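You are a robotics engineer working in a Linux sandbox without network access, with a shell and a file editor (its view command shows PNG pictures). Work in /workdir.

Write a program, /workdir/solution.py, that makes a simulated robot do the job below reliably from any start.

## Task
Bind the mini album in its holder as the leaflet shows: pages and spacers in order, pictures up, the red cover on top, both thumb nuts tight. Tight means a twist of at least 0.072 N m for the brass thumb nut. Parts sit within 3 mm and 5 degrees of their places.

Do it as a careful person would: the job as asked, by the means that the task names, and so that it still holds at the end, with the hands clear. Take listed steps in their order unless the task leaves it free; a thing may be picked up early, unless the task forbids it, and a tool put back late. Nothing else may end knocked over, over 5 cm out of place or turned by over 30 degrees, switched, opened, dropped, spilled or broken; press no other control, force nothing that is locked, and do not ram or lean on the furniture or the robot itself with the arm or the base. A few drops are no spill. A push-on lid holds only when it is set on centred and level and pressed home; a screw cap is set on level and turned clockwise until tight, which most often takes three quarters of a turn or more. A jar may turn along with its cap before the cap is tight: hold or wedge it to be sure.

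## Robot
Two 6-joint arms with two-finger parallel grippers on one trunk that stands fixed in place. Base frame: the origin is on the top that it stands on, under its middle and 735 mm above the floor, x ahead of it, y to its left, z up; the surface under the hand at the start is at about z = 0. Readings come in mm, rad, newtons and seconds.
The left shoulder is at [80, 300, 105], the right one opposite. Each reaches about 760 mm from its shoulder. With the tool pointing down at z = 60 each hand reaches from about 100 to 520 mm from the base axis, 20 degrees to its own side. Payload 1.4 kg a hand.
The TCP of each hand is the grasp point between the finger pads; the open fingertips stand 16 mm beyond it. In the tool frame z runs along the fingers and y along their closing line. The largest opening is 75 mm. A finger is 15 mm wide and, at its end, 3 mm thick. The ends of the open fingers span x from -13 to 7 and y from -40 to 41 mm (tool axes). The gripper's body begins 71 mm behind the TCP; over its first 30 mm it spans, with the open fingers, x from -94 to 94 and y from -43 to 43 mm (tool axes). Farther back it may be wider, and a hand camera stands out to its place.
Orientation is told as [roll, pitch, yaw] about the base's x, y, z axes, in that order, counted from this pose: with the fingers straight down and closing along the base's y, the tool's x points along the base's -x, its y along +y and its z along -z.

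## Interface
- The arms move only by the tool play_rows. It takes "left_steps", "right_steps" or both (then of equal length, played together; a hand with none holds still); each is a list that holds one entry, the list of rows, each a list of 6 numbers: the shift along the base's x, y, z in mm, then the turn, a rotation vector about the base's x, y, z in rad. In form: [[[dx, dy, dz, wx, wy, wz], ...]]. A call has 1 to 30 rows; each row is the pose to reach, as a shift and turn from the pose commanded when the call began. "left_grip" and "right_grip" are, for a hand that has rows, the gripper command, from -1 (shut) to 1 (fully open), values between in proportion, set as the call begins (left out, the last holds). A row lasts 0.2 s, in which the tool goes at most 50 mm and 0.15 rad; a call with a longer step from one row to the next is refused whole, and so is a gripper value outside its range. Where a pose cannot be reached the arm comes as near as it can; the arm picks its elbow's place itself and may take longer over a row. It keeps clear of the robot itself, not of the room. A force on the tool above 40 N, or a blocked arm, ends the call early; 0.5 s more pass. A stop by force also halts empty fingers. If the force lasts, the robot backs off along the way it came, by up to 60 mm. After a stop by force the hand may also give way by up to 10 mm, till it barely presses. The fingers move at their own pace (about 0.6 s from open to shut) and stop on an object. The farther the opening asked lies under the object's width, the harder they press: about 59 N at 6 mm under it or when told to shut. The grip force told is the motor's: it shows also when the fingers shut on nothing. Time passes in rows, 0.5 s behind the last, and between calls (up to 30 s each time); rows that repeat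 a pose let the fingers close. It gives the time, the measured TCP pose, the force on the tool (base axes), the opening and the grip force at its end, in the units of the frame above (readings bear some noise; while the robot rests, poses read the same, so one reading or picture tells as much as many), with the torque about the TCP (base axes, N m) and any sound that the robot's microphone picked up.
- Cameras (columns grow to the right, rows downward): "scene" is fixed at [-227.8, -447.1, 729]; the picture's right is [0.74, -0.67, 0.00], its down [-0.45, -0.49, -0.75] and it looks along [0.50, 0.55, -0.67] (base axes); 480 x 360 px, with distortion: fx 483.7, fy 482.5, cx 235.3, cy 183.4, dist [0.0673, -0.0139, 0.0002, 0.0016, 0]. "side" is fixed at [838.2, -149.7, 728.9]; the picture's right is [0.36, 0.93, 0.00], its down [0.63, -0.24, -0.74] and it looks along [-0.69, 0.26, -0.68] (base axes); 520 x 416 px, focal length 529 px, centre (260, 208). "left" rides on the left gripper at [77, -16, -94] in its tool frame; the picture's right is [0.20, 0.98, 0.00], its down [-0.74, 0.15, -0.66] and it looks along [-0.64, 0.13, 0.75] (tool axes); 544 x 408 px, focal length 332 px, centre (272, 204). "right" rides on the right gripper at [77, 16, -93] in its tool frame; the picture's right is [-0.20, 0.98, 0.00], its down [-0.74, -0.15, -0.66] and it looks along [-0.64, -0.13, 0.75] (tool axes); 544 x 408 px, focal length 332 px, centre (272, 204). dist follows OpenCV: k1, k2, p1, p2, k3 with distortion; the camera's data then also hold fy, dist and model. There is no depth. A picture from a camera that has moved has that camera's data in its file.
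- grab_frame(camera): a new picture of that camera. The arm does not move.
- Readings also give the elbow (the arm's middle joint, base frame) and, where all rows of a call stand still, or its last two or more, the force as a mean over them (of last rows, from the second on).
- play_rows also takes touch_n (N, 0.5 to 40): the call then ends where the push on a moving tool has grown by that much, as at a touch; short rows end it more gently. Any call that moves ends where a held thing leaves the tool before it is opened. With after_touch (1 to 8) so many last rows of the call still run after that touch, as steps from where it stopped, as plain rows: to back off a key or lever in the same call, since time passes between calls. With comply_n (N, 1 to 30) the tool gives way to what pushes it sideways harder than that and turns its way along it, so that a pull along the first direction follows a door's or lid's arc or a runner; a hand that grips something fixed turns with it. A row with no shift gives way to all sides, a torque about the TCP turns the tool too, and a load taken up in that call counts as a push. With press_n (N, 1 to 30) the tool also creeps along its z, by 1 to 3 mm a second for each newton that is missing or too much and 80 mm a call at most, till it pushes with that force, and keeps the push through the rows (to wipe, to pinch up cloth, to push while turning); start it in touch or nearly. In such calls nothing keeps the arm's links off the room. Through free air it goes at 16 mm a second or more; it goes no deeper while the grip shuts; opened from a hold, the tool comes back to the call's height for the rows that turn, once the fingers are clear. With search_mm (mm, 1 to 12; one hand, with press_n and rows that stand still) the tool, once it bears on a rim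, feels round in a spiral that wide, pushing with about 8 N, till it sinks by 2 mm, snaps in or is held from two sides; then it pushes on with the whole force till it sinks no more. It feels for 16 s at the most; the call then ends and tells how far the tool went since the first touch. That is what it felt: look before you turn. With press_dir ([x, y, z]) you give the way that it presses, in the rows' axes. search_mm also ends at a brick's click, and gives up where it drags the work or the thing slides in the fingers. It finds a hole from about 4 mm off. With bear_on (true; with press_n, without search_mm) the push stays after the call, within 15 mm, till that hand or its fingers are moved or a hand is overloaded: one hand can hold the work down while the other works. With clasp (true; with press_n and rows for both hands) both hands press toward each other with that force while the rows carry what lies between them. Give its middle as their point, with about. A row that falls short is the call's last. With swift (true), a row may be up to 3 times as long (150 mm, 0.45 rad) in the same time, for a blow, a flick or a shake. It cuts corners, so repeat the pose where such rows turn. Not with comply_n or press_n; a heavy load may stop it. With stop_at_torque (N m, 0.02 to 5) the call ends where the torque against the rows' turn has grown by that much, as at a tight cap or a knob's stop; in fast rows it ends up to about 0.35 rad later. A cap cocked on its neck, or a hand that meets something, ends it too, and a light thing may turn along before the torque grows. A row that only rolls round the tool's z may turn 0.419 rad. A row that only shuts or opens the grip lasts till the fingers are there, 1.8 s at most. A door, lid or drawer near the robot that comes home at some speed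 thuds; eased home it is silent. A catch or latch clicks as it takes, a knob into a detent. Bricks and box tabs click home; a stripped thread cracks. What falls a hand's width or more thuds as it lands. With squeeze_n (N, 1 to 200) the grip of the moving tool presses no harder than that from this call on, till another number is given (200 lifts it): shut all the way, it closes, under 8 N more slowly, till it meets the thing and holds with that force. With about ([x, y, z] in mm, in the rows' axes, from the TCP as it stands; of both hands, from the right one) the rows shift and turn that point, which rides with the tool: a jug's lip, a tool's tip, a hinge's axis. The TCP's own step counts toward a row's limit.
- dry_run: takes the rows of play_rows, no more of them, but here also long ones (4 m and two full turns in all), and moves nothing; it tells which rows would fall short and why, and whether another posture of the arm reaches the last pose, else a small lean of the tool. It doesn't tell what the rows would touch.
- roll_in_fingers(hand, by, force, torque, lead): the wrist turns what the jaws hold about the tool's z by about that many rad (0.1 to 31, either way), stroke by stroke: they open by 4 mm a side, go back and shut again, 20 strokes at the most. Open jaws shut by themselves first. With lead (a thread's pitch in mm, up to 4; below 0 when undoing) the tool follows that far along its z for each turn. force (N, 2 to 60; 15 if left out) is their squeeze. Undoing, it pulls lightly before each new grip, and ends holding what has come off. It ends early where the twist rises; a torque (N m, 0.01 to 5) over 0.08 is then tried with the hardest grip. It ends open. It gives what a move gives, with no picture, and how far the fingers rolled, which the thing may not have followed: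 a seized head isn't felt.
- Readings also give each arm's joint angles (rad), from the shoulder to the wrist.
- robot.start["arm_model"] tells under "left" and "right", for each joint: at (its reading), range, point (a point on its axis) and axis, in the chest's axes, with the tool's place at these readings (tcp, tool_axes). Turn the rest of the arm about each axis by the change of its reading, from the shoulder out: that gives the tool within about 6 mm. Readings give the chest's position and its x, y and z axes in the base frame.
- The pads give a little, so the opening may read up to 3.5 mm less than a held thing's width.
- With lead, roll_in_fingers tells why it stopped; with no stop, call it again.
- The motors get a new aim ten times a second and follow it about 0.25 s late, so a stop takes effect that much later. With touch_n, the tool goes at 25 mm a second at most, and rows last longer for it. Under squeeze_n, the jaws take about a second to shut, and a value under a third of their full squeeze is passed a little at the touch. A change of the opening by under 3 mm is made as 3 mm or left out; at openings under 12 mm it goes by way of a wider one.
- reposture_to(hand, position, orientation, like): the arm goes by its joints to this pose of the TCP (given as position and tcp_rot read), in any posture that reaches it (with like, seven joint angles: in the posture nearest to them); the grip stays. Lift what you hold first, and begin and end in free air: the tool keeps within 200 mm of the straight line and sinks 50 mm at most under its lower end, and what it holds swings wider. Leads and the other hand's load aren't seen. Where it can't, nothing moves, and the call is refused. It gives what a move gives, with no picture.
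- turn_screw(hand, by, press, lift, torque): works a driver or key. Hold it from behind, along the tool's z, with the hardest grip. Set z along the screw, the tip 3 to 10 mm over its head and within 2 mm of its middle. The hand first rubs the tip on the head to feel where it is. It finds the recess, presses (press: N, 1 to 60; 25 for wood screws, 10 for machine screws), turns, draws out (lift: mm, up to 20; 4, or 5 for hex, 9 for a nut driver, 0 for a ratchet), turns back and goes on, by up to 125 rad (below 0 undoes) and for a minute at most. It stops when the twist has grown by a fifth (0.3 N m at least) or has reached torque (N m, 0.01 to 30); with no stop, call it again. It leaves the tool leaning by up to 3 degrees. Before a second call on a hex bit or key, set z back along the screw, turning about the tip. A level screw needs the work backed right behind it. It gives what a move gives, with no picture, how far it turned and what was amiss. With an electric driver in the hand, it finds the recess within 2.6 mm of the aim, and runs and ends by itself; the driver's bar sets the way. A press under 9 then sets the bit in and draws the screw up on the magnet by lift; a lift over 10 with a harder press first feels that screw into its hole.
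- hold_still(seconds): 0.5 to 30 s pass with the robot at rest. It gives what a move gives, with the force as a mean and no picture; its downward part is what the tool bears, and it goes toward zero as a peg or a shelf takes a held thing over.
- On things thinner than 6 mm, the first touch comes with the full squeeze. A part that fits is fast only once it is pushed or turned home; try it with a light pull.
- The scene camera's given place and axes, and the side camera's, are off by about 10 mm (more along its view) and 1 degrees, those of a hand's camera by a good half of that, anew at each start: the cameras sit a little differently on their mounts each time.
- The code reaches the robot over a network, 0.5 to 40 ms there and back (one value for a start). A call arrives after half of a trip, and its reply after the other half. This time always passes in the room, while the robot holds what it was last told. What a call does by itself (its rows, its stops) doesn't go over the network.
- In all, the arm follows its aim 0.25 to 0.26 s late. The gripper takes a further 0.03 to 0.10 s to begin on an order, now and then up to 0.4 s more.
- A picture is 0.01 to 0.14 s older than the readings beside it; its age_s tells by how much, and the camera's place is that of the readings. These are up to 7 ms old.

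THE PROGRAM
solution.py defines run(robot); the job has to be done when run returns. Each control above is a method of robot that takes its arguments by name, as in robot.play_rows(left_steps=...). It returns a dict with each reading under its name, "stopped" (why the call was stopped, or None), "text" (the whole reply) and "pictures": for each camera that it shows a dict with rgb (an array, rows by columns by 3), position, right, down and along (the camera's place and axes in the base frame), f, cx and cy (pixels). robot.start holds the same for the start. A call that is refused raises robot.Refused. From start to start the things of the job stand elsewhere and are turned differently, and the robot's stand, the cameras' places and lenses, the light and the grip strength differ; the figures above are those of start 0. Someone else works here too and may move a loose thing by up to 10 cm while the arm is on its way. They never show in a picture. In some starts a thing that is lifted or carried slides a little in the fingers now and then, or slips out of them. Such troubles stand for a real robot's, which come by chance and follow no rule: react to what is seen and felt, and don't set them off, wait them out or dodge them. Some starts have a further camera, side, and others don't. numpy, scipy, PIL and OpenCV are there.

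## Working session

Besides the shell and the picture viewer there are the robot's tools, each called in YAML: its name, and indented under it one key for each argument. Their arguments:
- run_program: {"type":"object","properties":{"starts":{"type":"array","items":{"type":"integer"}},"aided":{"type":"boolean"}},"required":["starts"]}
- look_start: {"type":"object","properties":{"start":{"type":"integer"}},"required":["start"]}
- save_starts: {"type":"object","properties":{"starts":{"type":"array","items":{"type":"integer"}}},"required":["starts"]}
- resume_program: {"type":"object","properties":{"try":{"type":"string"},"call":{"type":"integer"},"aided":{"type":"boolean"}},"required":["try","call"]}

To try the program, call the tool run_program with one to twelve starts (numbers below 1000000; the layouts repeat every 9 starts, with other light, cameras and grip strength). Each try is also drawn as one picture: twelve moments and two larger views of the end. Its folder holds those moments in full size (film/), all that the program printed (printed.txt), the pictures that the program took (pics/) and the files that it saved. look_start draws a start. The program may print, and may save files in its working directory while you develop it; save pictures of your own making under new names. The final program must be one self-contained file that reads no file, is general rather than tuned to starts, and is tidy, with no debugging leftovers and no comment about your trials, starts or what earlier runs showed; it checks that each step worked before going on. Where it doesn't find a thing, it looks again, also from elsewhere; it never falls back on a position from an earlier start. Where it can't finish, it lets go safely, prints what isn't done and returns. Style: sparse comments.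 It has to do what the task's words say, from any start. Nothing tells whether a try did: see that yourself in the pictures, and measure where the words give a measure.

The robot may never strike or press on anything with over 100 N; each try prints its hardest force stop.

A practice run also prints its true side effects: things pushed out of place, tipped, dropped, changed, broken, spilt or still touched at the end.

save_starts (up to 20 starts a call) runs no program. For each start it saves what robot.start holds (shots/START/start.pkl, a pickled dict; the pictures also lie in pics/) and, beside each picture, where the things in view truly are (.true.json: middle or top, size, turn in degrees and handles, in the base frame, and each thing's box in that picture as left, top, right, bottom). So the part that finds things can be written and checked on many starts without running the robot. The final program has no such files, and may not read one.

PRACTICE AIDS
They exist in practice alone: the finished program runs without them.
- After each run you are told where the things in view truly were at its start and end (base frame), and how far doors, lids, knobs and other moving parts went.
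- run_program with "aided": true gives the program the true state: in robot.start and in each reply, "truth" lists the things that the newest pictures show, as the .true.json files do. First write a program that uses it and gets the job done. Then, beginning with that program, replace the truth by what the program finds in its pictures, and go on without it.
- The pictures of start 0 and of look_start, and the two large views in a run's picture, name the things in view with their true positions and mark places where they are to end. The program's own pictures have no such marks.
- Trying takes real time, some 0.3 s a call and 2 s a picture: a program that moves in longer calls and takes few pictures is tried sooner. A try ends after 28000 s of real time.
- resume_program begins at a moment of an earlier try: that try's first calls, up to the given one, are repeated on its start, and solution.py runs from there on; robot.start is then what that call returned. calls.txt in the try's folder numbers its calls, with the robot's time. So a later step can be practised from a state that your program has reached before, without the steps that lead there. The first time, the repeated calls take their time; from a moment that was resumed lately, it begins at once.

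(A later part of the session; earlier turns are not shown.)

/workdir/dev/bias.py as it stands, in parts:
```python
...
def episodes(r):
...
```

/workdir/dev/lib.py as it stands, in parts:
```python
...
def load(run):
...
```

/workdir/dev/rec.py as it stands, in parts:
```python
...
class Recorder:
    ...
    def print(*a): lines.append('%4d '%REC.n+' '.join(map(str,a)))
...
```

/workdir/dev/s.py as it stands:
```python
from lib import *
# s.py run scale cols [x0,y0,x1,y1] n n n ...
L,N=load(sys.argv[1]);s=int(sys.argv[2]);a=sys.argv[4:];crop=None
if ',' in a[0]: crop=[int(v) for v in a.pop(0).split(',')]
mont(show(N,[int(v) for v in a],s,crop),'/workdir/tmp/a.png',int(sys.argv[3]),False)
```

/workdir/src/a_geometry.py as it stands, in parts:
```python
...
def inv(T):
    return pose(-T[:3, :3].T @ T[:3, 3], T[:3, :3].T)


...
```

```bash
cd /workdir && grep -v '^.... \{4\}' runs/025_start101/out.txt | head -80; nproc; free -g
```

```text
  91 blue page right [ 176.6 -129.4   11.9] [-24.    0.   -4.5] pitch -0.0 cost 2.99 crowding 0.0
 134   through 0 0
 139 spacer right [ 350.4 -118.9   12.1] [-8.   0.  -3.9] pitch -0.1 cost 3.16 crowding 0.0
 167   through 0 0
 174 yellow page left [242.3 361.6  12.1] [-24.    0.   -4.5] pitch -0.0 cost 2.06 crowding 0.0
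 199   through 0 0
 205 spacer right [310.1 -96.8  11. ] [-8.   0.  -3.9] pitch -0.1 cost 3.1 crowding 0.0
 383 Trouble: the spacer does not go onto the posts
 389 spacer right [310.  -98.4  12.1] [-8.   0.  -3.9] pitch -0.1 cost 3.11 crowding 0.0
 419   through 0 1
 425 pink page left [179.9 -38.5  12. ] [-24.    0.   -3.9] pitch -0.1 cost 2.16 crowding 0.0
 463   through 0 0
 468 spacer left [343.9 198.7  12.6] [ 8.  -0.  -3.9] pitch 0.1 cost 2.12 crowding 0.0
 621   through 0 6
 626 green page left [217.9 187.2  12.1] [-24.    0.   -3.9] pitch -0.1 cost 2.05 crowding 0.0
 669   through 0 2
 674 spacer left [389.5 205.4  12.3] [ 8.  -0.  -3.9] pitch 0.1 cost 2.13 crowding 0.0
 707   through 0 0
 711 title page left [182.7 -42.   12. ] [-24.    0.   -3.9] pitch -0.1 cost 2.16 crowding 0.0
 713 Trouble: the title page is not where it was
 737 title page left [233.4 280.3  13.7] [-24.    0.   -2.5] pitch 0.15 cost 2.88 crowding 0.0
 765 Trouble: the title page is not right in the fingers
 778 title page left [230.9 272.9  11.7] [-24.    0.   -2.5] pitch 0.15 cost 2.82 crowding 0.0
 810   through 0 0
 815 red cover right [ 167.7 -214.3   12. ] [-24.    0.   -3.4] pitch -0.0 cost 2.97 crowding 0.0
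 871   through 0 0
 876 thumb nut left [307.2  -1.   10.8] [ 0.   0.  -7.5] pitch -0.0 cost 2.83 crowding 0.0
 925   through 0 0
1016 thumb nut left [361.4  86.5  11. ] [ 0.   0.  -7.5] pitch -0.0 cost 2.89 crowding 0.0
1041   through 0 0
1132 Trouble: the left arm stopped short
1157 The album is bound and both thumb nuts are tight.
2
               total        used        free      shared  buff/cache   available
Mem:               3           0           2           0           0           3
Swap:              0           0           0
```

```bash
cd /workdir && for r in 025_start101 025_start102; do echo == $r; grep -E '^.... +(at|through|posts)' runs/$r/out.txt | grep -B1 -E '30\.8$|through' | grep -v '^--' | grep -v posts | cut -c1-110; done | head -130
```

```text
== 025_start101
 131    at [ 0.4  0.2 35.5  0.4  0.4 35.7] [-0.6  0.  -0.2] 
 134    at [-0.1 -0.9 25.5 -0.1 -1.  24.8] [-2.1 -2.1 -0.6] 30.8
 134   through 0 0
 165    at [-0.2  0.2 34.7 -0.2  0.2 35.2] [-0.1 -1.6 -1. ] 
 167    at [ 0.3  0.3 27.4  0.3  0.2 27.2] [-2.  -3.2 -1.5] 30.8
 167   through 0 0
 196    at [ 0.  -0.1 33.7  0.  -0.1 35.8] [0.9 0.5 0.2] 
 199    at [-1.1  1.  26.9 -1.1  0.9 27.2] [-1.4  0.9  1.1] 30.8
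 199   through 0 0
 247    at [-0.2 -0.2 31.  -0.2 -0.1 31. ] [-2.9 -5.3  1.1] 30.8
 249    at [-0.2 -0.  31.1 -0.2  0.1 31.1] [-2.3 -3.6  2.6] 30.8
 251    at [ 0.1 -0.  31.1  0.1  0.  30.9] [-1.4 -2.1  2. ] 30.8
 263    at [-0.5  0.4 31.2 -0.5  0.6 31.5] [-3.2 -6.1  0.3] 30.8
 265    at [ 0.1  0.2 31.1  0.1  0.4 31. ] [-1.6 -3.4  3.7] 30.8
 267    at [-0.3  1.2 32.1 -0.3  1.1 32.1] [-1.2 -3.6  2.2] 30.8
 274    at [-0.3  0.8 32.3 -0.3  0.8 32.1] [-1.6 -4.9  1.1] 30.8
 276    at [-0.4  1.1 32.4 -0.5  1.  32.1] [-3.1 -5.4  0.5] 30.8
 278    at [-0.   0.9 32.4 -0.   1.  32.1] [ 0.2 -0.6  4.5] 30.8
 285    at [-0.6  0.8 32.2 -0.6  0.9 32.2] [-1.  -2.4  2.9] 30.8
 287    at [-0.4  1.1 32.4 -0.4  1.1 32.2] [-1.6 -4.2  2.2] 30.8
 289    at [-0.4  1.2 32.4 -0.4  1.2 32.1] [-0.2 -3.1  3. ] 30.8
 311    at [ 0.1  0.3 32.2  0.1  0.3 32.4] [-1.4 -3.4  2.5] 30.8
 313    at [-0.2  0.4 32.3 -0.2  0.4 32.1] [-1.8 -4.9  2.1] 30.8
 315    at [-0.3  0.4 32.2 -0.3  0.5 32. ] [-3.  -5.8  0.5] 30.8
 365    at [ 0.2  1.1 32.   0.2  1.2 32.9] [-2.  -4.8  0.3] 30.8
 367    at [ 0.5  1.3 32.4  0.5  1.2 32.6] [-1.1 -2.7  2.7] 30.8
 369    at [-0.   1.2 32.1 -0.   1.3 32.5] [-0.1  0.3  4.1] 30.8
 379    at [-1.9  0.3 32.6 -1.9  0.5 32.3] [-1.4 -2.4  2. ] 30.8
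 381    at [-1.7  0.5 32.6 -1.7  0.5 32.3] [-1.2 -2.8  2.6] 30.8
 383    at [-1.6  0.8 32.5 -1.6  0.6 32.3] [-1.  -2.3  2.7] 30.8
 417    at [ 0.  -0.  31.8  0.   0.2 31.8] [-1.3 -3.1  1.4] 30.8
 419    at [-0.6  0.6 27.3 -0.6  0.6 26.8] [-1.2 -1.  -0.5] 30.8
 419   through 0 1
 461    at [ 0.5 -0.3 33.4  0.5 -0.1 34.6] [-0.1  0.2 -0.1] 
 463    at [-0.5  0.9 26.9 -0.5  1.2 26.4] [-2.2 -0.1  0.2] 30.8
 463   through 0 0
 535    at [-0.5 -0.2 33.2 -0.6 -0.2 34.6] [-0.3 -0.4  0. ] 
 539    at [-0.2 -0.5 32.1 -0.2 -0.5 31.7] [-2.4  2.1  6.5] 30.8
 541    at [ 0.  -0.6 32.3  0.  -0.7 31.6] [-2.6  1.5  6.9] 30.8
 543    at [-0.1 -0.8 32.4 -0.1 -0.8 31.7] [-1.7  2.   6. ] 30.8
 611    at [-0.2 -0.5 32.2 -0.2 -0.6 31.6] [-1.9  1.3  6.5] 30.8
 613    at [-0.3 -0.6 32.4 -0.3 -0.7 31.7] [-1.1  0.7  5.4] 30.8
 615    at [-0.3 -0.6 32.6 -0.3 -0.9 31.7] [-0.7  0.8  5.5] 30.8
 621    at [-1.7  0.5 26.8 -1.7  0.3 25.2] [-2.5  0.3  0. ] 30.8
 621   through 0 6
 662    at [ 0.4  0.2 32.6  0.4  0.2 34.6] [0.3 0.3 0.3] 
 665    at [-0.3  0.5 25.4 -0.4  0.8 29.8] [-1.5  1.7  1.5] 30.8
 667    at [-0.4  0.5 25.6 -0.5  0.7 29.9] [-0.4  0.5 -0.1] 30.8
 669    at [-0.4  0.1 25.  -0.5  0.2 29.1] [-0.8  1.6  0.2] 30.8
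 669   through 0 2
 705    at [ 0.1 -0.6 33.9  0.1 -0.2 35.3] [-0.8  1.4  0.1] 
 707    at [-0.8  0.4 27.4 -0.8  0.8 27. ] [-1.4  0.8 -0.2] 30.8
 707   through 0 0
 807    at [ 0.3 -0.3 33.2  0.3 -0.1 34.8] [ 0.6 -0.8  0.5] 
 810    at [-0.6  0.5 27.3 -0.6  0.6 26.7] [-1.4 -0.5  0.7] 30.8
 810   through 0 0
 868    at [-0.3  0.6 35.4 -0.3  0.7 34.9] [-1.  -1.4 -0.7] 
 871    at [ 0.3  0.1 28.8  0.3  0.1 27.2] [-1.5 -2.9  0. ] 30.8
 871   through 0 0
 925    at [-0.3 -0.  35.1] [-0.4  0.2  0.7] 40.0
 925   through 0 0
1041    at [-0.4  0.1 35.6] [-0.5 -1.5  0.6] 40.0
1041   through 0 0
== 025_start102
 130    at [ 0.7 -0.3 35.2  0.7 -0.6 36.4] [-0.4  0.6 -0.3] 
 133    at [-0.5  0.6 28.  -0.5  0.4 27.7] [-0.5  1.   0.5] 30.8
 133   through 0 0
 178    at [ 0.3 -0.8 34.1  0.3 -0.5 35. ] [-1.1  0.6 -0.6] 
 180    at [-0.7 -0.1 28.3 -0.7  0.2 27.7] [-1.6  1.3  0.5] 30.8
 180   through 0 0
 212    at [ 0.1 -0.5 34.4  0.1 -0.5 34.4] [-0.5 -0.2 -0.9] 
 214    at [-0.9  0.3 28.7 -0.9  0.2 27.6] [-1.7  1.2  0. ] 30.8
 214   through 0 0
 256    at [ 0.2 -1.1 34.1  0.2 -0.7 35. ] [-1.7  0.1 -0.5] 
 258    at [-1.5  0.1 27.7 -1.5  0.2 27.1] [-1.   1.2  0.8] 30.8
 258   through 0 0
 284    at [ 0.4 -0.4 33.3  0.4 -0.4 34.1] [ 0.8 -0.7  0.2] 
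 286    at [-0.7  0.5 26.8 -0.7  0.5 26.1] [-1.   1.3  0.2] 30.8
 286   through 0 0
 322    at [ 0.1 -0.7 33.9  0.1 -0.5 34.5] [-0.2 -1.2  0.7] 
 326    at [-0.2 -0.8 31.6 -0.2 -0.5 31.4] [-4.1  2.2  5.1] 30.8
 328    at [-0.2 -0.8 31.6 -0.2 -0.9 31.2] [-2.   0.8  5. ] 30.8
 330    at [ 0.  -1.  31.7  0.  -1.1 31.2] [-3.1  1.5  6.1] 30.8
 398    at [ 0.  -0.8 31.6  0.  -0.8 31.3] [-3.2  3.9  5.5] 30.8
 400    at [-0.  -0.6 31.6 -0.  -0.7 31.2] [-2.9  2.4  5.6] 30.8
 402    at [ 0.  -0.7 31.7  0.  -0.7 31.1] [-1.9  1.5  6. ] 30.8
 414    at [ 1.2  0.5 26.9  0.8 -0.7 35. ] [-1.5  2.1  2.8] 30.8
 416    at [-0.5 -0.7 26.8 -0.6 -0.  31.6] [-2.5  2.4  3.5] 30.8
 418    at [-1.8  0.6 22.  -1.9  0.6 25.7] [-1.1  1.5  0.5] 30.8
 418   through 0 8
 451    at [ 0.9 -0.2 33.3  0.9 -0.2 34.9] [0.3 0.  0.2] 
 455    at [-0.1  0.5 27.6 -0.1  0.5 27.7] [-1.7  1.   0.5] 30.8
 455   through 0 0
 488    at [ 0.3 -0.3 31.7  0.3 -0.3 31.1] [-2.7  1.6  4.8] 30.8
 490    at [ 0.1 -0.5 31.8  0.1 -0.4 31.1] [-3.1  2.3  4.9] 30.8
 492    at [ 0.2 -0.5 31.8  0.2 -0.5 31.1] [-3.5  1.7  4.1] 30.8
 532    at [ 0.3 -0.5 31.7  0.3 -0.4 31.2] [-2.4  2.2  4.2] 30.8
 534    at [-0.3 -0.4 31.9 -0.3 -0.5 31.1] [-2.4  1.4  4.5] 30.8
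 536    at [ 0.  -0.6 31.9  0.  -0.6 31.1] [-1.3  1.3  6.2] 30.8
 540    at [-0.6 -0.4 34.2 -0.6 -0.3 33.4] [-0.1  1.   0.7] 
 542    at [-1.9  0.5 27.  -2.   0.6 24.7] [-2.6  1.9 -1.4] 30.8
 542   through 0 6
 588    at [ 0.4 -0.5 31.7  0.4 -0.4 31.2] [-2.5  1.8  3.1] 30.8
 590    at [ 0.2 -0.3 31.8  0.2 -0.3 31.1] [-2.6  2.3  3.5] 30.8
 592    at [-0.9  0.3 28.6 -0.9  0.2 26.7] [-1.2  0.9  1.7] 30.8
 592   through 0 2
 658    at [-0.3  0.7 34.  -0.3  0.5 35.6] [-1.1 -0.9 -0.5] 
 662    at [-0.8  0.5 31.  -0.8  0.4 32.2] [-3.  -3.3  1.3] 30.8
 664    at [-0.6  0.1 26.8 -0.6  0.2 27.6] [-2.3 -3.6 -0.7] 30.8
 664   through 1 1
 703    at [-0.9  0.3 34.8] [-2.1  2.6  2.1] 40.0
 703   through 0 0
 817    at [-0.4  0.1 34.1] [-1.9  1.8  1.3] 40.0
 817   through 0 0
```

```bash
cd /workdir && awk '$1>=470 && $1<=622' runs/025_start101/out.txt | cut -c1-130; awk '$1>=305 && $1<=420' runs/025_start102/out.txt | grep -v posts| cut -c1-130
```

```text
 476    grasp error [-0.7 -1.   0.5  7.4  0.7 -0.4]
 482    posts 0.85 0.54 [ 0.2  0.3 -2.7]
 486    at [ 0.8 -1.  42.9  0.7 -1.1 46.2] [-0.5 -0.1 -0.6] 
 486      excess [1.8 0.  0.2 0.3]
 491    at [ 0.7 -0.2 42.9  0.6 -0.2 46.3] [-0.6  0.1  0.6] 
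 491      excess [0.7 0.  0.1 0.2]
 494    at [-1.8  0.9 33.5 -1.8  0.8 34. ] [-0.6  1.   0.3] 40.0
 494      excess [6.9 0.  0.1 0.4]
 500    at [-0.5 -0.4 33.6 -0.5 -0.  34.7] [-1.3  1.9 -0.6] 
 500      excess [2.8 0.  0.1 0.8]
 507    at [-0.4 -0.2 33.5 -0.5 -0.1 34.7] [-1.4 -0.6 -0.1] 
 507      excess [2.8 0.  0.1 0.1]
 514    at [-0.6 -0.1 33.5 -0.7 -0.1 34.7] [ 1.  -0.7  0.8] 
 514      excess [3.3 0.  0.1 0. ]
 521    at [-0.7 -0.2 33.3 -0.7 -0.2 34.7] [-1.  -0.4  1.5] 
 521      excess [3.4 0.  0.1 0. ]
 528    slid? 0.79 0.81 [ 0.5 -0.2  0.2 -0.   9.8  3.7]
 528    at [-0.5 -0.2 33.2 -0.5 -0.2 34.5] [ 0.1 -0.1  0.3] 
 528      excess [2.8 0.  0.1 0. ]
 535    at [-0.5 -0.2 33.2 -0.6 -0.2 34.6] [-0.3 -0.4  0. ] 
 535      excess [2.8 0.  0.1 0. ]
 539    at [-0.2 -0.5 32.1 -0.2 -0.5 31.7] [-2.4  2.1  6.5] 30.8
 539    posts 0.7 1.0 [ 0.2  0.3 -2.7]
 541    at [ 0.  -0.6 32.3  0.  -0.7 31.6] [-2.6  1.5  6.9] 30.8
 541    posts 0.66 1.0 [ 0.3  0.3 -2.3]
 543    slid? 0.78 0.78 [ 0.5 -0.2  0.2 -0.1  4.8  4.4]
 543    at [-0.1 -0.8 32.4 -0.1 -0.8 31.7] [-1.7  2.   6. ] 30.8
 543    posts 0.55 1.0 [ 0.3  0.3 -2.1]
 543      excess [3.8 1.1 0.8 0.1]
 551    at [-0.2 -0.5 33.4 -0.2 -0.5 33.2] [-0.2 -1.5  0.6] 
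 551    posts 0.61 1.0 [ 0.2  0.3 -2.4]
 551      excess [3.8 0.  0.7 0.1]
 558    at [-0.2 -0.5 33.5 -0.2 -0.5 33.3] [-2.3  1.7  0.1] 
 558    posts 0.59 1.0 [ 0.2  0.3 -2.3]
 558      excess [4.  0.  0.7 0. ]
 565    at [-0.4 -0.5 33.4 -0.4 -0.5 33.2] [0.  0.1 0.7] 
 565    posts 0.59 1.0 [ 0.3  0.3 -2.9]
 565      excess [4.3 0.  0.6 0.1]
 572    at [-0.5 -0.4 33.3 -0.5 -0.5 33.2] [ 0.4 -0.1 -0.4] 
 572    posts 0.61 1.0 [ 0.3  0.4 -2.6]
 572      excess [4.5 0.  0.6 0.3]
 579    at [-0.4 -0.5 33.3 -0.4 -0.4 33.1] [0.4 0.2 0.5] 
 579    posts 0.64 1.0 [ 0.3  0.3 -2.8]
 579      excess [4.2 0.  0.6 0.1]
 586    at [-0.6 -0.5 33.2 -0.6 -0.5 33.1] [ 0.  -0.5  1.4] 
 586    posts 0.7 1.0 [ 0.3  0.3 -2.7]
 586      excess [4.8 0.  0.6 0. ]
 593    at [-0.3 -0.5 32.9 -0.3 -0.5 33. ] [-1.7  1.1  0.1] 
 593    posts 0.55 1.0 [ 0.2  0.3 -2.1]
 593      excess [3.9 0.  0.7 0.1]
 600    at [-0.3 -0.4 32.9 -0.3 -0.6 33.1] [-0.1 -0.2 -0.2] 
 600    posts 0.5 1.0 [ 0.2  0.4 -2.3]
 600      excess [4.  0.1 0.7 0.3]
 607    slid? 0.79 0.81 [ 0.5 -0.2  0.1 -0.   5.   4.2]
 607    at [-0.1 -0.6 33.  -0.1 -0.5 33.1] [1.1 0.1 0.3] 
 607    posts 0.66 1.0 [ 0.2  0.3 -2.2]
 607      excess [3.4 0.  0.7 0.2]
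 611    at [-0.2 -0.5 32.2 -0.2 -0.6 31.6] [-1.9  1.3  6.5] 30.8
 611    posts 0.73 1.0 [ 0.3  0.3 -2.1]
 613    at [-0.3 -0.6 32.4 -0.3 -0.7 31.7] [-1.1  0.7  5.4] 30.8
 613    posts 0.48 1.0 [ 0.3  0.2 -1.5]
 615    slid? 0.8 0.8 [  0.7  -0.1  -0.2  -0.8 -19.5   3.2]
 615    at [-0.3 -0.6 32.6 -0.3 -0.9 31.7] [-0.7  0.8  5.5] 30.8
 615    posts 0.55 1.0 [ 0.2  0.2 -1.5]
 615      excess [0.5 1.  1.5 0.6]
 619    slid? 0.77 0.83 [-0.1 -0.3  1.3 -0.4 -3.   5.8]
 619    at [-0.6 -0.2 33.4 -0.6 -0.6 33.3] [-2.2  1.3  1. ] 
 619    posts 0.55 1.0 [ 0.2  0.2 -1.5]
 619      excess [0.8 0.  0.5 0.9]
 621    slid? 0.75 0.77 [  1.2  -0.1   0.3  -0.2 -12.3   3.5]
 621    at [-1.7  0.5 26.8 -1.7  0.3 25.2] [-2.5  0.3  0. ] 30.8
 621   through 0 6
 313    at [ 0.2 -0.3 43.6  0.2 -0.4 45.9] [ 1.3 -1.3 -0.3] 
 313      excess [0.8 0.  0.2 0.4]
 316    at [-2.4  0.7 33.7 -2.4  0.5 33.5] [-1.6  1.3  0. ] 40.0
 316      excess [8.  0.  0.3 0.5]
 322    at [ 0.1 -0.7 33.9  0.1 -0.5 34.5] [-0.2 -1.2  0.7] 
 322      excess [1.1 0.  0.1 0.5]
 326    at [-0.2 -0.8 31.6 -0.2 -0.5 31.4] [-4.1  2.2  5.1] 30.8
 328    at [-0.2 -0.8 31.6 -0.2 -0.9 31.2] [-2.   0.8  5. ] 30.8
 330    at [ 0.  -1.  31.7  0.  -1.1 31.2] [-3.1  1.5  6.1] 30.8
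 330      excess [3.6 1.5 0.4 0.2]
 338    at [-0.3 -0.9 33.3 -0.3 -0.7 33.4] [-0.9 -0.4  0.4] 
 338      excess [3.7 0.  0.3 0.5]
 345    at [-0.2 -0.5 33.3 -0.2 -0.7 33.5] [-0.7  0.6  0.4] 
 345      excess [3.8 0.  0.3 0.6]
 352    at [-0.2 -0.7 33.3 -0.2 -0.6 33.5] [-0.6 -0.3 -0.3] 
 352      excess [3.6 0.  0.3 0.2]
 359    at [-0.1 -0.9 33.3 -0.1 -0.8 33.4] [-0.8  0.3  0.1] 
 359      excess [3.5 0.  0.3 0.1]
 366    at [-0.1 -0.9 33.3 -0.1 -1.  33.5] [-1.6  1.4 -1.2] 
 366      excess [3.6 0.  0.3 0.2]
 373    at [ 0.  -0.9 33.3  0.  -1.  33.5] [-1.5 -0.1 -0.2] 
 373      excess [3.3 0.  0.3 0.1]
 380    at [-0.1 -1.  33.3 -0.1 -1.  33.5] [-0.9  0.8  0. ] 
 380      excess [3.8 0.  0.3 0.1]
 387    at [-0.2 -1.  33.3 -0.2 -1.1 33.6] [-0.9  0.4 -1.3] 
 387      excess [3.8 0.  0.3 0.3]
 394    at [-0.  -1.  33.3 -0.  -1.2 33.6] [-0.8  1.   0.3] 
 394      excess [3.6 0.  0.3 0.4]
 398    at [ 0.  -0.8 31.6  0.  -0.8 31.3] [-3.2  3.9  5.5] 30.8
 400    slid? 0.76 0.84 [-0.8 -0.3  1.1  0.5 -2.  -1.4]
 400    at [-0.  -0.6 31.6 -0.  -0.7 31.2] [-2.9  2.4  5.6] 30.8
 402    slid? 0.77 0.77 [  0.4   0.    0.2   1.5 -16.4  -4.5]
 402    at [ 0.  -0.7 31.7  0.  -0.7 31.1] [-1.9  1.5  6. ] 30.8
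 402      excess [1.2 1.5 0.8 0.1]
 410    at [-0.3 -0.3 33.1 -0.3 -0.1 33. ] [0.  0.  0.1] 
 410      excess [0.6 0.  0.7 0.5]
 414    slid? 0.62 0.81 [   1.3   -0.2    2.2    0.6 -125.6  -16.3]
 414    at [ 1.2  0.5 26.9  0.8 -0.7 35. ] [-1.5  2.1  2.8] 30.8
 416    slid? 0.73 0.87 [-1.5  0.1 -0.6  0.4 35.2 11.8]
 416    at [-0.5 -0.7 26.8 -0.6 -0.  31.6] [-2.5  2.4  3.5] 30.8
 418    at [-1.8  0.6 22.  -1.9  0.6 25.7] [-1.1  1.5  0.5] 30.8
 418   through 0 8
```

```bash
cd /workdir/dev && cat > r18.py <<'E'
from bias import *
# held pose in the camera frame through an episode, refit with and without the posts masked
for r in sys.argv[1:]:
    print('==',r)
    for ep in episodes(r):
        th=ep[0]['held']['thing']
        if th.name!='spacer': continue
        print(ep[0]['n'],ep[0]['held']['arm'])
        C0=inv(ep[0]['held']['shot'].T)@ep[0]['held']['fit'].T
        for e in ep[:9]:
            d=e['held'];C=inv(d['shot'].T)@d['fit'].T
            print('  ',e['n'],'held change',(inv(C0)@C)[:3,3],'sup %.2f'%d['fit'].support,'est',e['rel'][:3,3]-(0,0,1.5),'true',e['true'],'holder sup %.2f'%e['holder']['fit'].support)
E
python3 r18.py 025_start101 025_start102
```

```text
== 025_start101
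152 right
   152 held change [0. 0. 0.] sup 1.00 est [-10.74 -22.31  55.98] true [-11. -23.  56.] holder sup 0.97
   155 held change [ 0.03 -0.01 -0.03] sup 0.98 est [ 0.67 20.16 47.34] true [ 2. 20. 47.] holder sup 0.87
   159 held change [ 0.05 -0.01 -0.04] sup 0.99 est [ 0.1  21.03 47.68] true [ 1. 21. 48.] holder sup 0.89
   162 held change [0.   0.01 0.08] sup 0.93 est [-0.18 19.98 36.77] true [ 0. 20. 37.] holder sup 0.93
   165 held change [0.02 0.   0.04] sup 0.90 est [-0.07 20.82 36.43] true [ 1. 21. 36.] holder sup 0.93
   167 held change [ 0.   -0.02  0.02] sup 0.90 est [ 0.42 20.83 28.86] true [ 1. 21. 29.] holder sup 0.88
222 right
   222 held change [0. 0. 0.] sup 1.00 est [-10.67 -21.84  55.38] true [-10. -22.  56.] holder sup 0.99
   225 held change [0.01 0.02 0.04] sup 0.98 est [ 0.54 20.25 46.13] true [ 1. 20. 46.] holder sup 0.90
   232 held change [ 0.03 -0.   -0.02] sup 0.99 est [ 1.7  22.62 46.39] true [ 3. 22. 46.] holder sup 0.91
   236 held change [0.01 0.01 0.03] sup 0.98 est [ 0.55 20.72 46.42] true [ 2. 21. 46.] holder sup 0.92
   239 held change [-0.    0.02  0.06] sup 0.90 est [-0.01 20.2  34.7 ] true [ 1. 20. 35.] holder sup 0.86
   241 held change [-0.01  0.02  0.06] sup 0.89 est [ 0.   20.16 34.68] true [ 1. 20. 35.] holder sup 0.89
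   243 held change [0.01 0.01 0.04] sup 0.89 est [ 0.22 20.35 34.72] true [ 1. 20. 35.] holder sup 0.89
   247 held change [ 0.04  0.01 -0.01] sup 0.87 est [ 0.36 20.32 32.48] true [ 1. 20. 33.] holder sup 0.86
   249 held change [0.03 0.02 0.02] sup 0.90 est [ 0.34 20.49 32.58] true [ 1. 20. 33.] holder sup 0.89
401 right
   401 held change [0. 0. 0.] sup 0.98 est [-10.12 -22.47  55.7 ] true [-10. -23.  56.] holder sup 0.99
   404 held change [ 0.05  0.   -0.04] sup 0.98 est [ 0.55 21.36 47.09] true [ 2. 21. 47.] holder sup 0.91
   407 held change [0.03 0.02 0.06] sup 0.87 est [ 0.01 20.13 33.38] true [ 1. 20. 33.] holder sup 0.89
   409 held change [0.04 0.02 0.09] sup 0.86 est [-0.49 20.89 34.65] true [ 1. 20. 33.] holder sup 0.92
   413 held change [-0.06  0.    0.21] sup 0.88 est [ 0.65 20.91 33.66] true [ 1. 21. 33.] holder sup 0.80
   417 held change [-0.04  0.02  0.19] sup 0.87 est [ 0.44 21.05 33.32] true [ 1. 21. 33.] holder sup 0.86
   419 held change [-0.    0.01  0.14] sup 0.88 est [-0.29 21.57 28.56] true [ 1. 21. 27.] holder sup 0.97
482 left
   482 held change [0. 0. 0.] sup 0.93 est [-13.71 -16.45  56.4 ] true [-13. -16.  56.] holder sup 0.88
   486 held change [-0.13  0.02  0.08] sup 0.96 est [ 1.06 20.27 46.04] true [ 2. 20. 45.] holder sup 0.99
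   491 held change [-0.11  0.01  0.09] sup 0.97 est [ 0.95 21.14 46.09] true [ 1. 21. 45.] holder sup 0.94
   494 held change [-0.07  0.07 -0.01] sup 0.81 est [-1.48 22.16 35.29] true [-1. 22. 35.] holder sup 1.00
   500 held change [-0.21 -0.04  0.3 ] sup 0.80 est [-0.17 21.13 35.65] true [ 1. 21. 35.] holder sup 1.00
   507 held change [-0.2  -0.03  0.28] sup 0.81 est [-0.16 21.2  35.6 ] true [ 1. 21. 35.] holder sup 1.00
   514 held change [-0.2  -0.06  0.28] sup 0.83 est [-0.36 21.2  35.6 ] true [ 1. 21. 35.] holder sup 1.00
   521 held change [-0.2  -0.03  0.25] sup 0.84 est [-0.43 21.18 35.51] true [ 1. 21. 35.] holder sup 1.00
   528 held change [-0.19 -0.02  0.25] sup 0.79 est [-0.24 21.16 35.35] true [ 1. 21. 34.] holder sup 1.00
687 left
   687 held change [0. 0. 0.] sup 0.99 est [ -9.52 -22.66  53.05] true [ -9. -22.  53.] holder sup 0.92
   690 held change [-0.01  0.06 -0.01] sup 0.94 est [ 1.1  20.05 46.68] true [ 1. 20. 46.] holder sup 1.00
   695 held change [-0.06  0.07  0.02] sup 0.96 est [ 1.07 21.05 46.27] true [ 2. 21. 46.] holder sup 0.95
   698 held change [0.56 0.06 0.01] sup 0.83 est [ 0.06 22.19 36.17] true [ 0. 22. 36.] holder sup 1.00
   702 held change [-0.11  0.05  0.11] sup 0.79 est [ 0.47 21.37 36.11] true [ 1. 21. 35.] holder sup 1.00
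   705 held change [-0.11  0.05  0.07] sup 0.79 est [ 0.58 20.99 36.09] true [ 1. 21. 35.] holder sup 1.00
   707 held change [-0.09  0.05  0.15] sup 0.77 est [-0.39 22.01 28.69] true [ 0. 22. 28.] holder sup 1.00
== 025_start102
152 left
   152 held change [0. 0. 0.] sup 0.92 est [-12.68 -20.89  53.13] true [-12. -21.  53.] holder sup 0.97
   155 held change [-0.04 -0.02 -0.01] sup 0.97 est [ 0.68 19.73 47.71] true [ 0. 20. 48.] holder sup 0.88
   157 held change [-0.05 -0.03 -0.  ] sup 0.97 est [ 0.29 20.54 47.52] true [ 0. 21. 48.] holder sup 0.94
   159 held change [-0.04 -0.03 -0.01] sup 0.97 est [ 0.28 20.65 47.55] true [ 1. 21. 48.] holder sup 0.97
   166 held change [-0.03 -0.02 -0.03] sup 0.97 est [ 0.74 20.24 47.63] true [ 1. 20. 48.] holder sup 0.98
   169 held change [ 0.57  0.   -0.08] sup 0.87 est [-0.31 21.32 35.97] true [-1. 21. 36.] holder sup 0.97
   175 held change [-0.05 -0.02  0.03] sup 0.85 est [-0.58 20.59 36.1 ] true [ 0. 21. 36.] holder sup 0.99
   178 held change [-0.03 -0.01 -0.  ] sup 0.90 est [ 0.34 19.97 36.08] true [ 1. 20. 36.] holder sup 0.99
   180 held change [-0.04 -0.01 -0.02] sup 0.85 est [-0.7  20.67 29.48] true [ 0. 21. 30.] holder sup 0.98
237 left
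   237 held change [0. 0. 0.] sup 0.97 est [-14.09 -21.39  52.45] true [-14. -21.  53.] holder sup 0.92
   241 held change [-0.03  0.05 -0.06] sup 0.93 est [ 0.72 18.84 46.88] true [ 0. 19. 47.] holder sup 0.92
   248 held change [-0.13 -0.    0.03] sup 0.98 est [ 0.7  19.86 46.95] true [ 0. 20. 47.] holder sup 0.91
   251 held change [-0.02  0.02 -0.  ] sup 0.88 est [-1.05 21.12 35.84] true [-1. 21. 36.] holder sup 0.97
   256 held change [-0.   -0.12 -0.01] sup 0.78 est [ 0.19 19.76 36.04] true [ 0. 20. 36.] holder sup 0.99
   258 held change [-0.05  0.03 -0.03] sup 0.86 est [-1.54 20.75 28.91] true [-1. 21. 29.] holder sup 0.99
309 left
   309 held change [0. 0. 0.] sup 0.98 est [-13.71 -20.69  54.42] true [-13. -21.  54.] holder sup 0.87
   313 held change [-0.05 -0.02  0.08] sup 0.96 est [ 0.25 20.36 46.23] true [ 0. 20. 46.] holder sup 0.96
   316 held change [-0.1   0.01  0.04] sup 0.83 est [-2.37 21.35 35.09] true [-1. 21. 35.] holder sup 0.98
   322 held change [-0.19 -0.01  0.1 ] sup 0.81 est [ 0.13 20.15 35.67] true [ 1. 20. 35.] holder sup 0.99
   326 held change [-0.15 -0.03  0.09] sup 0.87 est [-0.12 20.09 32.97] true [ 1. 20. 33.] holder sup 0.99
   328 held change [-0.17 -0.03  0.15] sup 0.86 est [-0.19 20.03 32.92] true [ 1. 20. 33.] holder sup 0.99
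   330 held change [-0.21 -0.05  0.25] sup 0.84 est [-0.05 19.92 32.96] true [ 1. 20. 33.] holder sup 1.00
   338 held change [-0.23 -0.06  0.27] sup 0.89 est [-0.26 20.2  34.87] true [ 1. 20. 34.] holder sup 1.00
   345 held change [-0.24 -0.06  0.28] sup 0.90 est [-0.34 20.41 34.89] true [ 1. 21. 34.] holder sup 1.00
472 left
   472 held change [0. 0. 0.] sup 0.98 est [-14.34 -20.08  54.14] true [-13. -20.  53.] holder sup 0.97
   475 held change [ 0.38  0.03 -0.24] sup 0.97 est [ 0.66 19.23 46.7 ] true [ 0. 19. 46.] holder sup 0.95
   479 held change [ 0.35 -0.   -0.19] sup 0.99 est [ 0.75 20.59 46.71] true [ 1. 21. 46.] holder sup 0.94
   482 held change [ 0.41  0.05 -0.21] sup 0.83 est [-1.44 21.74 34.63] true [-1. 22. 34.] holder sup 0.99
   484 held change [ 0.37  0.01 -0.1 ] sup 0.88 est [ 0.02 20.54 34.66] true [ 1. 21. 34.] holder sup 0.99
   488 held change [ 0.41  0.04 -0.22] sup 0.86 est [ 0.29 20.48 32.92] true [ 1. 21. 33.] holder sup 1.00
   490 held change [ 0.39  0.04 -0.18] sup 0.85 est [ 0.28 20.4  32.95] true [ 1. 20. 33.] holder sup 0.99
   492 held change [ 0.38  0.03 -0.1 ] sup 0.83 est [ 0.4  20.3  32.96] true [ 1. 20. 33.] holder sup 0.99
   500 held change [ 0.39  0.02 -0.15] sup 0.84 est [ 0.44 20.31 33.25] true [ 1. 20. 33.] holder sup 0.99
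```

```bash
cd /workdir/dev && cat > r19.py <<'E'
from bias import *
r=sys.argv[1];a,b=int(sys.argv[2]),int(sys.argv[3])
L,N=load(r)
P={d['n']:d for d in N if d['tag']=='posts'}
for ep in episodes(r):
    for e in ep:
        if a<=e['n']<=b:
            h=e['holder'];C=inv(h['fit'].T)@h['shot'].T;p=P.get(e['n'])
            print(e['n'],'est',e['rel'][:3,3]-(0,0,1.5),'rot',Rotation.from_matrix(e['rel'][:3,:3]).as_rotvec()*1e3,'true',e['true'],'hs %.2f %d'%(h['fit'].support,h['fit'].good.sum()),'off',h['off']*[1,1,1,1e3,1e3,1e3])
E
python3 r19.py 025_start101 220 385; awk '$1>=220 && $1<=290' ../runs/025_start101/out.txt | grep posts; python3 s.py 025_start101 2 2 265 267
```

```text
222 est [-10.67 -21.84  55.38] rot [ 1.71 -3.82  4.16] true [-10. -22.  56.] hs 0.99 99 off [ 0.11 -0.04 -0.35 -0.73 -1.18  0.06]
225 est [ 0.54 20.25 46.13] rot [ 31.68 -18.74   0.17] true [ 1. 20. 46.] hs 0.90 141 off [ 0.06  0.64 -0.27  2.84  1.43  0.98]
232 est [ 1.7  22.62 46.39] rot [ 41.59 -25.54   1.48] true [ 3. 22. 46.] hs 0.91 142 off [ 0.09 -0.01  0.3  -0.81  0.25  0.27]
236 est [ 0.55 20.72 46.42] rot [ 35.06 -21.98   2.58] true [ 2. 21. 46.] hs 0.92 143 off [-0.19 -0.01 -0.07  0.12  1.68 -0.05]
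239 est [-0.01 20.2  34.7 ] rot [10.37 -7.32  3.58] true [ 1. 20. 35.] hs 0.86 132 off [-0.28  0.   -0.54  0.03  1.38 -1.66]
241 est [ 0.   20.16 34.68] rot [11.54 -7.05  3.35] true [ 1. 20. 35.] hs 0.89 135 off [ 0.31  0.11  0.25 -0.21  0.47 -1.21]
243 est [ 0.22 20.35 34.72] rot [12.73 -8.25  2.99] true [ 1. 20. 35.] hs 0.89 135 off [ 0.22 -0.03  0.29 -0.21  0.31 -1.36]
247 est [ 0.36 20.32 32.48] rot [ 7.46 -0.34  2.25] true [ 1. 20. 33.] hs 0.86 131 off [-0.31 -0.14 -0.69  0.08  0.81 -0.08]
249 est [ 0.34 20.49 32.58] rot [ 6.43 -0.38  2.64] true [ 1. 20. 33.] hs 0.89 136 off [-0.84  0.58 -0.07  0.12  1.97 -0.26]
251 est [ 0.6  20.46 32.49] rot [5.26 1.16 1.37] true [ 1. 20. 33.] hs 0.86 130 off [ 0.08 -0.16 -0.01 -0.25  0.85 -0.22]
255 est [ 0.36 20.58 32.98] rot [ 6.85 -3.69  3.86] true [ 1. 20. 33.] hs 0.89 136 off [ 0.73 -0.12  0.76 -0.57  0.3  -1.75]
259 est [ 0.68 20.51 33.17] rot [ 7.63 -4.1   2.55] true [ 1. 20. 33.] hs 0.85 129 off [ 0.64 -0.11  0.37 -0.36 -1.07 -1.28]
263 est [-0.05 20.97 32.86] rot [ 1.52 -2.6   4.79] true [ 1. 20. 33.] hs 0.87 135 off [-0.75  0.12 -1.46  0.57  3.08 -0.39]
265 est [ 0.64 20.79 32.57] rot [-1.25 -2.12  3.48] true [ 1. 21. 33.] hs 0.88 132 off [-0.67  0.38  0.3  -0.12  1.29 -0.74]
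267 est [ 0.25 21.6  33.62] rot [-2.64 -0.6   0.31] true [ 1. 21. 33.] hs 0.93 142 off [ 0.27 -0.66 -1.05  0.33  0.17  1.8 ]
270 est [ 0.36 21.11 33.99] rot [-2.93  2.38 -0.24] true [ 1. 20. 33.] hs 0.95 145 off [-0.61 -0.17  0.3  -0.29  0.48  1.02]
274 est [ 0.2  21.24 33.7 ] rot [-5.11  1.64  0.02] true [ 1. 20. 33.] hs 0.95 146 off [ 0.53 -0.12 -0.93  0.27 -0.44  0.99]
276 est [ 0.05 21.45 33.78] rot [-10.12   4.05  -1.13] true [ 1. 20. 33.] hs 0.94 145 off [-0.56 -0.41 -0.36  0.06  0.88  1.58]
278 est [ 0.48 21.38 33.73] rot [-10.08   2.76  -0.22] true [ 1. 20. 33.] hs 0.97 146 off [-0.02  0.23 -0.18  0.06 -0.43  0.5 ]
281 est [ 0.03 21.2  34.01] rot [-8.14  2.6  -0.4 ] true [ 1. 20. 33.] hs 0.94 145 off [ 0.71  0.36  0.71 -0.05  0.    1.43]
285 est [-0.11 21.3  33.7 ] rot [-11.     0.84   0.6 ] true [ 1. 20. 33.] hs 0.94 145 off [ 0.16 -0.37 -1.09  0.4  -0.63  0.13]
287 est [ 0.08 21.55 33.79] rot [-16.13   3.05  -0.02] true [ 1. 21. 33.] hs 0.94 144 off [-0.35  0.08 -0.32  0.3   0.63  1.37]
289 est [ 0.09 21.63 33.78] rot [-16.4    3.06  -0.06] true [ 1. 21. 33.] hs 0.95 146 off [-0.3  -0.09 -0.16  0.1   0.26  0.5 ]
297 est [-0.07 20.84 34.01] rot [-16.77   4.24   1.7 ] true [ 1. 20. 33.] hs 0.97 148 off [ 0.13 -0.44 -0.2  -0.16 -0.43  0.7 ]
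302 est [-0.17 20.75 34.05] rot [-19.02   3.16   1.55] true [ 1. 20. 33.] hs 0.96 146 off [ 0.65 -0.46  0.15 -0.22 -1.04 -0.41]
307 est [ 0.56 20.64 34.79] rot [-21.06  -4.27   1.23] true [ 1. 20. 34.] hs 0.96 143 off [ 0.06 -0.08 -0.36  0.18 -0.8   0.61]
311 est [ 0.57 20.75 33.79] rot [-22.91  -0.71   0.86] true [ 1. 20. 33.] hs 0.97 146 off [-0.23  0.19 -0.99  0.5  -0.36  0.94]
313 est [ 0.28 20.86 33.73] rot [-24.62   2.42  -0.3 ] true [ 1. 20. 33.] hs 0.97 145 off [-0.05 -0.56 -0.48  0.04 -0.19  0.66]
315 est [ 0.25 20.89 33.6 ] rot [-27.85   1.97   0.63] true [ 1. 20. 33.] hs 0.95 143 off [-0.54 -0.03 -0.12  0.08  0.35  1.26]
319 est [ 0.76 21.09 33.85] rot [-23.24  -2.84   1.63] true [ 1. 20. 33.] hs 0.97 143 off [ 1.58  0.2   0.13  0.02 -2.27 -0.5 ]
326 est [ 0.79 21.43 33.83] rot [-23.23  -4.34   2.63] true [ 1. 20. 33.] hs 0.94 142 off [ 0.01 -0.08 -0.18  0.   -1.71 -0.35]
333 est [ 0.55 21.42 33.94] rot [-23.73  -6.18   2.74] true [ 1. 20. 33.] hs 0.95 142 off [ 0.6  -0.31  0.15 -0.17 -1.89 -0.38]
340 est [ 0.38 21.31 34.11] rot [-24.62  -8.32  -2.96] true [ 1. 20. 33.] hs 0.96 146 off [ 0.69 -0.14 -0.36  0.11 -1.42  0.56]
347 est [ 0.69 21.44 34.27] rot [-24.76 -10.15   3.2 ] true [ 1. 20. 33.] hs 0.94 143 off [ 0.7  -0.15 -0.54  0.2  -1.71 -0.59]
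354 est [ 0.33 21.74 34.05] rot [-23.92 -12.07   2.67] true [ 1. 21. 33.] hs 0.94 146 off [ 0.76 -0.32 -0.36  0.1  -1.11 -0.19]
361 est [ 1.22 21.45 34.29] rot [-24.69  -6.72   0.69] true [ 1. 21. 33.] hs 0.97 148 off [ 0.15 -0.32  0.21 -0.3  -2.25 -0.89]
365 est [ 0.71 21.62 33.94] rot [-28.07 -10.64   1.66] true [ 1. 21. 33.] hs 0.94 143 off [ 0.04 -0.33 -1.43  0.53 -0.19  0.46]
367 est [ 1.02 21.7  33.99] rot [-29.16  -1.79  -0.35] true [ 1. 21. 33.] hs 0.94 142 off [-0.41  0.17 -0.25  0.27 -0.03  0.4 ]
369 est [ 0.48 21.66 33.79] rot [-31.03  -4.34   1.95] true [ 1. 21. 33.] hs 0.97 144 off [-0.14  0.02 -0.   -0.   -0.05 -0.09]
375 est [-1.41 20.8  34.09] rot [-34.51   3.62   2.25] true [-1. 20. 33.] hs 0.94 145 off [ 0.06 -0.63  0.07 -0.35 -0.66  0.78]
379 est [-1.35 20.82 33.95] rot [-35.57   2.99   2.45] true [-1. 20. 33.] hs 0.96 148 off [-0.1   0.39 -0.6   0.38 -0.21  0.59]
381 est [-1.2  20.94 33.97] rot [-39.58   4.21   1.37] true [-1. 20. 33.] hs 0.94 145 off [-0.58  0.1  -0.43  0.14  0.37  0.53]
383 est [-1.09 21.14 33.9 ] rot [-42.51   3.27  -1.66] true [-1. 20. 33.] hs 0.95 148 off [-0.38 -0.3  -0.29 -0.06  0.82  1.14]
 222    posts 0.42 1.0 [ 0.4 -0.2  0.8]
 239    posts 0.41 0.61 [ 0.5 -0.5  0.7]
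 241    posts 0.62 0.59 [ 0.5 -0.5  0.8]
 243    posts 0.61 0.64 [ 0.5 -0.5  1. ]
 247    posts 0.41 0.6 [ 0.5 -0.4  0.6]
 249    posts 0.29 0.64 [ 0.5 -0.5  0.6]
 251    posts 0.52 0.61 [ 0.5 -0.4  0.6]
 255    posts 0.31 0.66 [ 0.5 -0.5  0.5]
 259    posts 0.57 0.64 [ 0.5 -0.4  0.8]
 263    posts 0.19 0.7 [ 0.5 -0.6  1. ]
 265    posts 0.2 0.68 [ 0.5 -0.6  1. ]
 267    posts 0.06 0.75 [ 0.5 -0.5  0.8]
 270    posts 0.45 0.7 [ 0.5 -0.4  0.5]
 274    posts 0.19 0.73 [ 0.5 -0.5  0.8]
 276    posts 0.03 0.73 [ 0.5 -0.6  0.8]
 278    posts 0.19 0.73 [ 0.5 -0.5  0.6]
 281    posts 0.32 0.7 [ 0.5 -0.5  0.7]
 285    posts 0.19 0.73 [ 0.5 -0.5  0.4]
 287    posts 0.12 0.75 [ 0.5 -0.6  0.8]
 289    posts 0.09 0.75 [ 0.5 -0.6  0.9]
```

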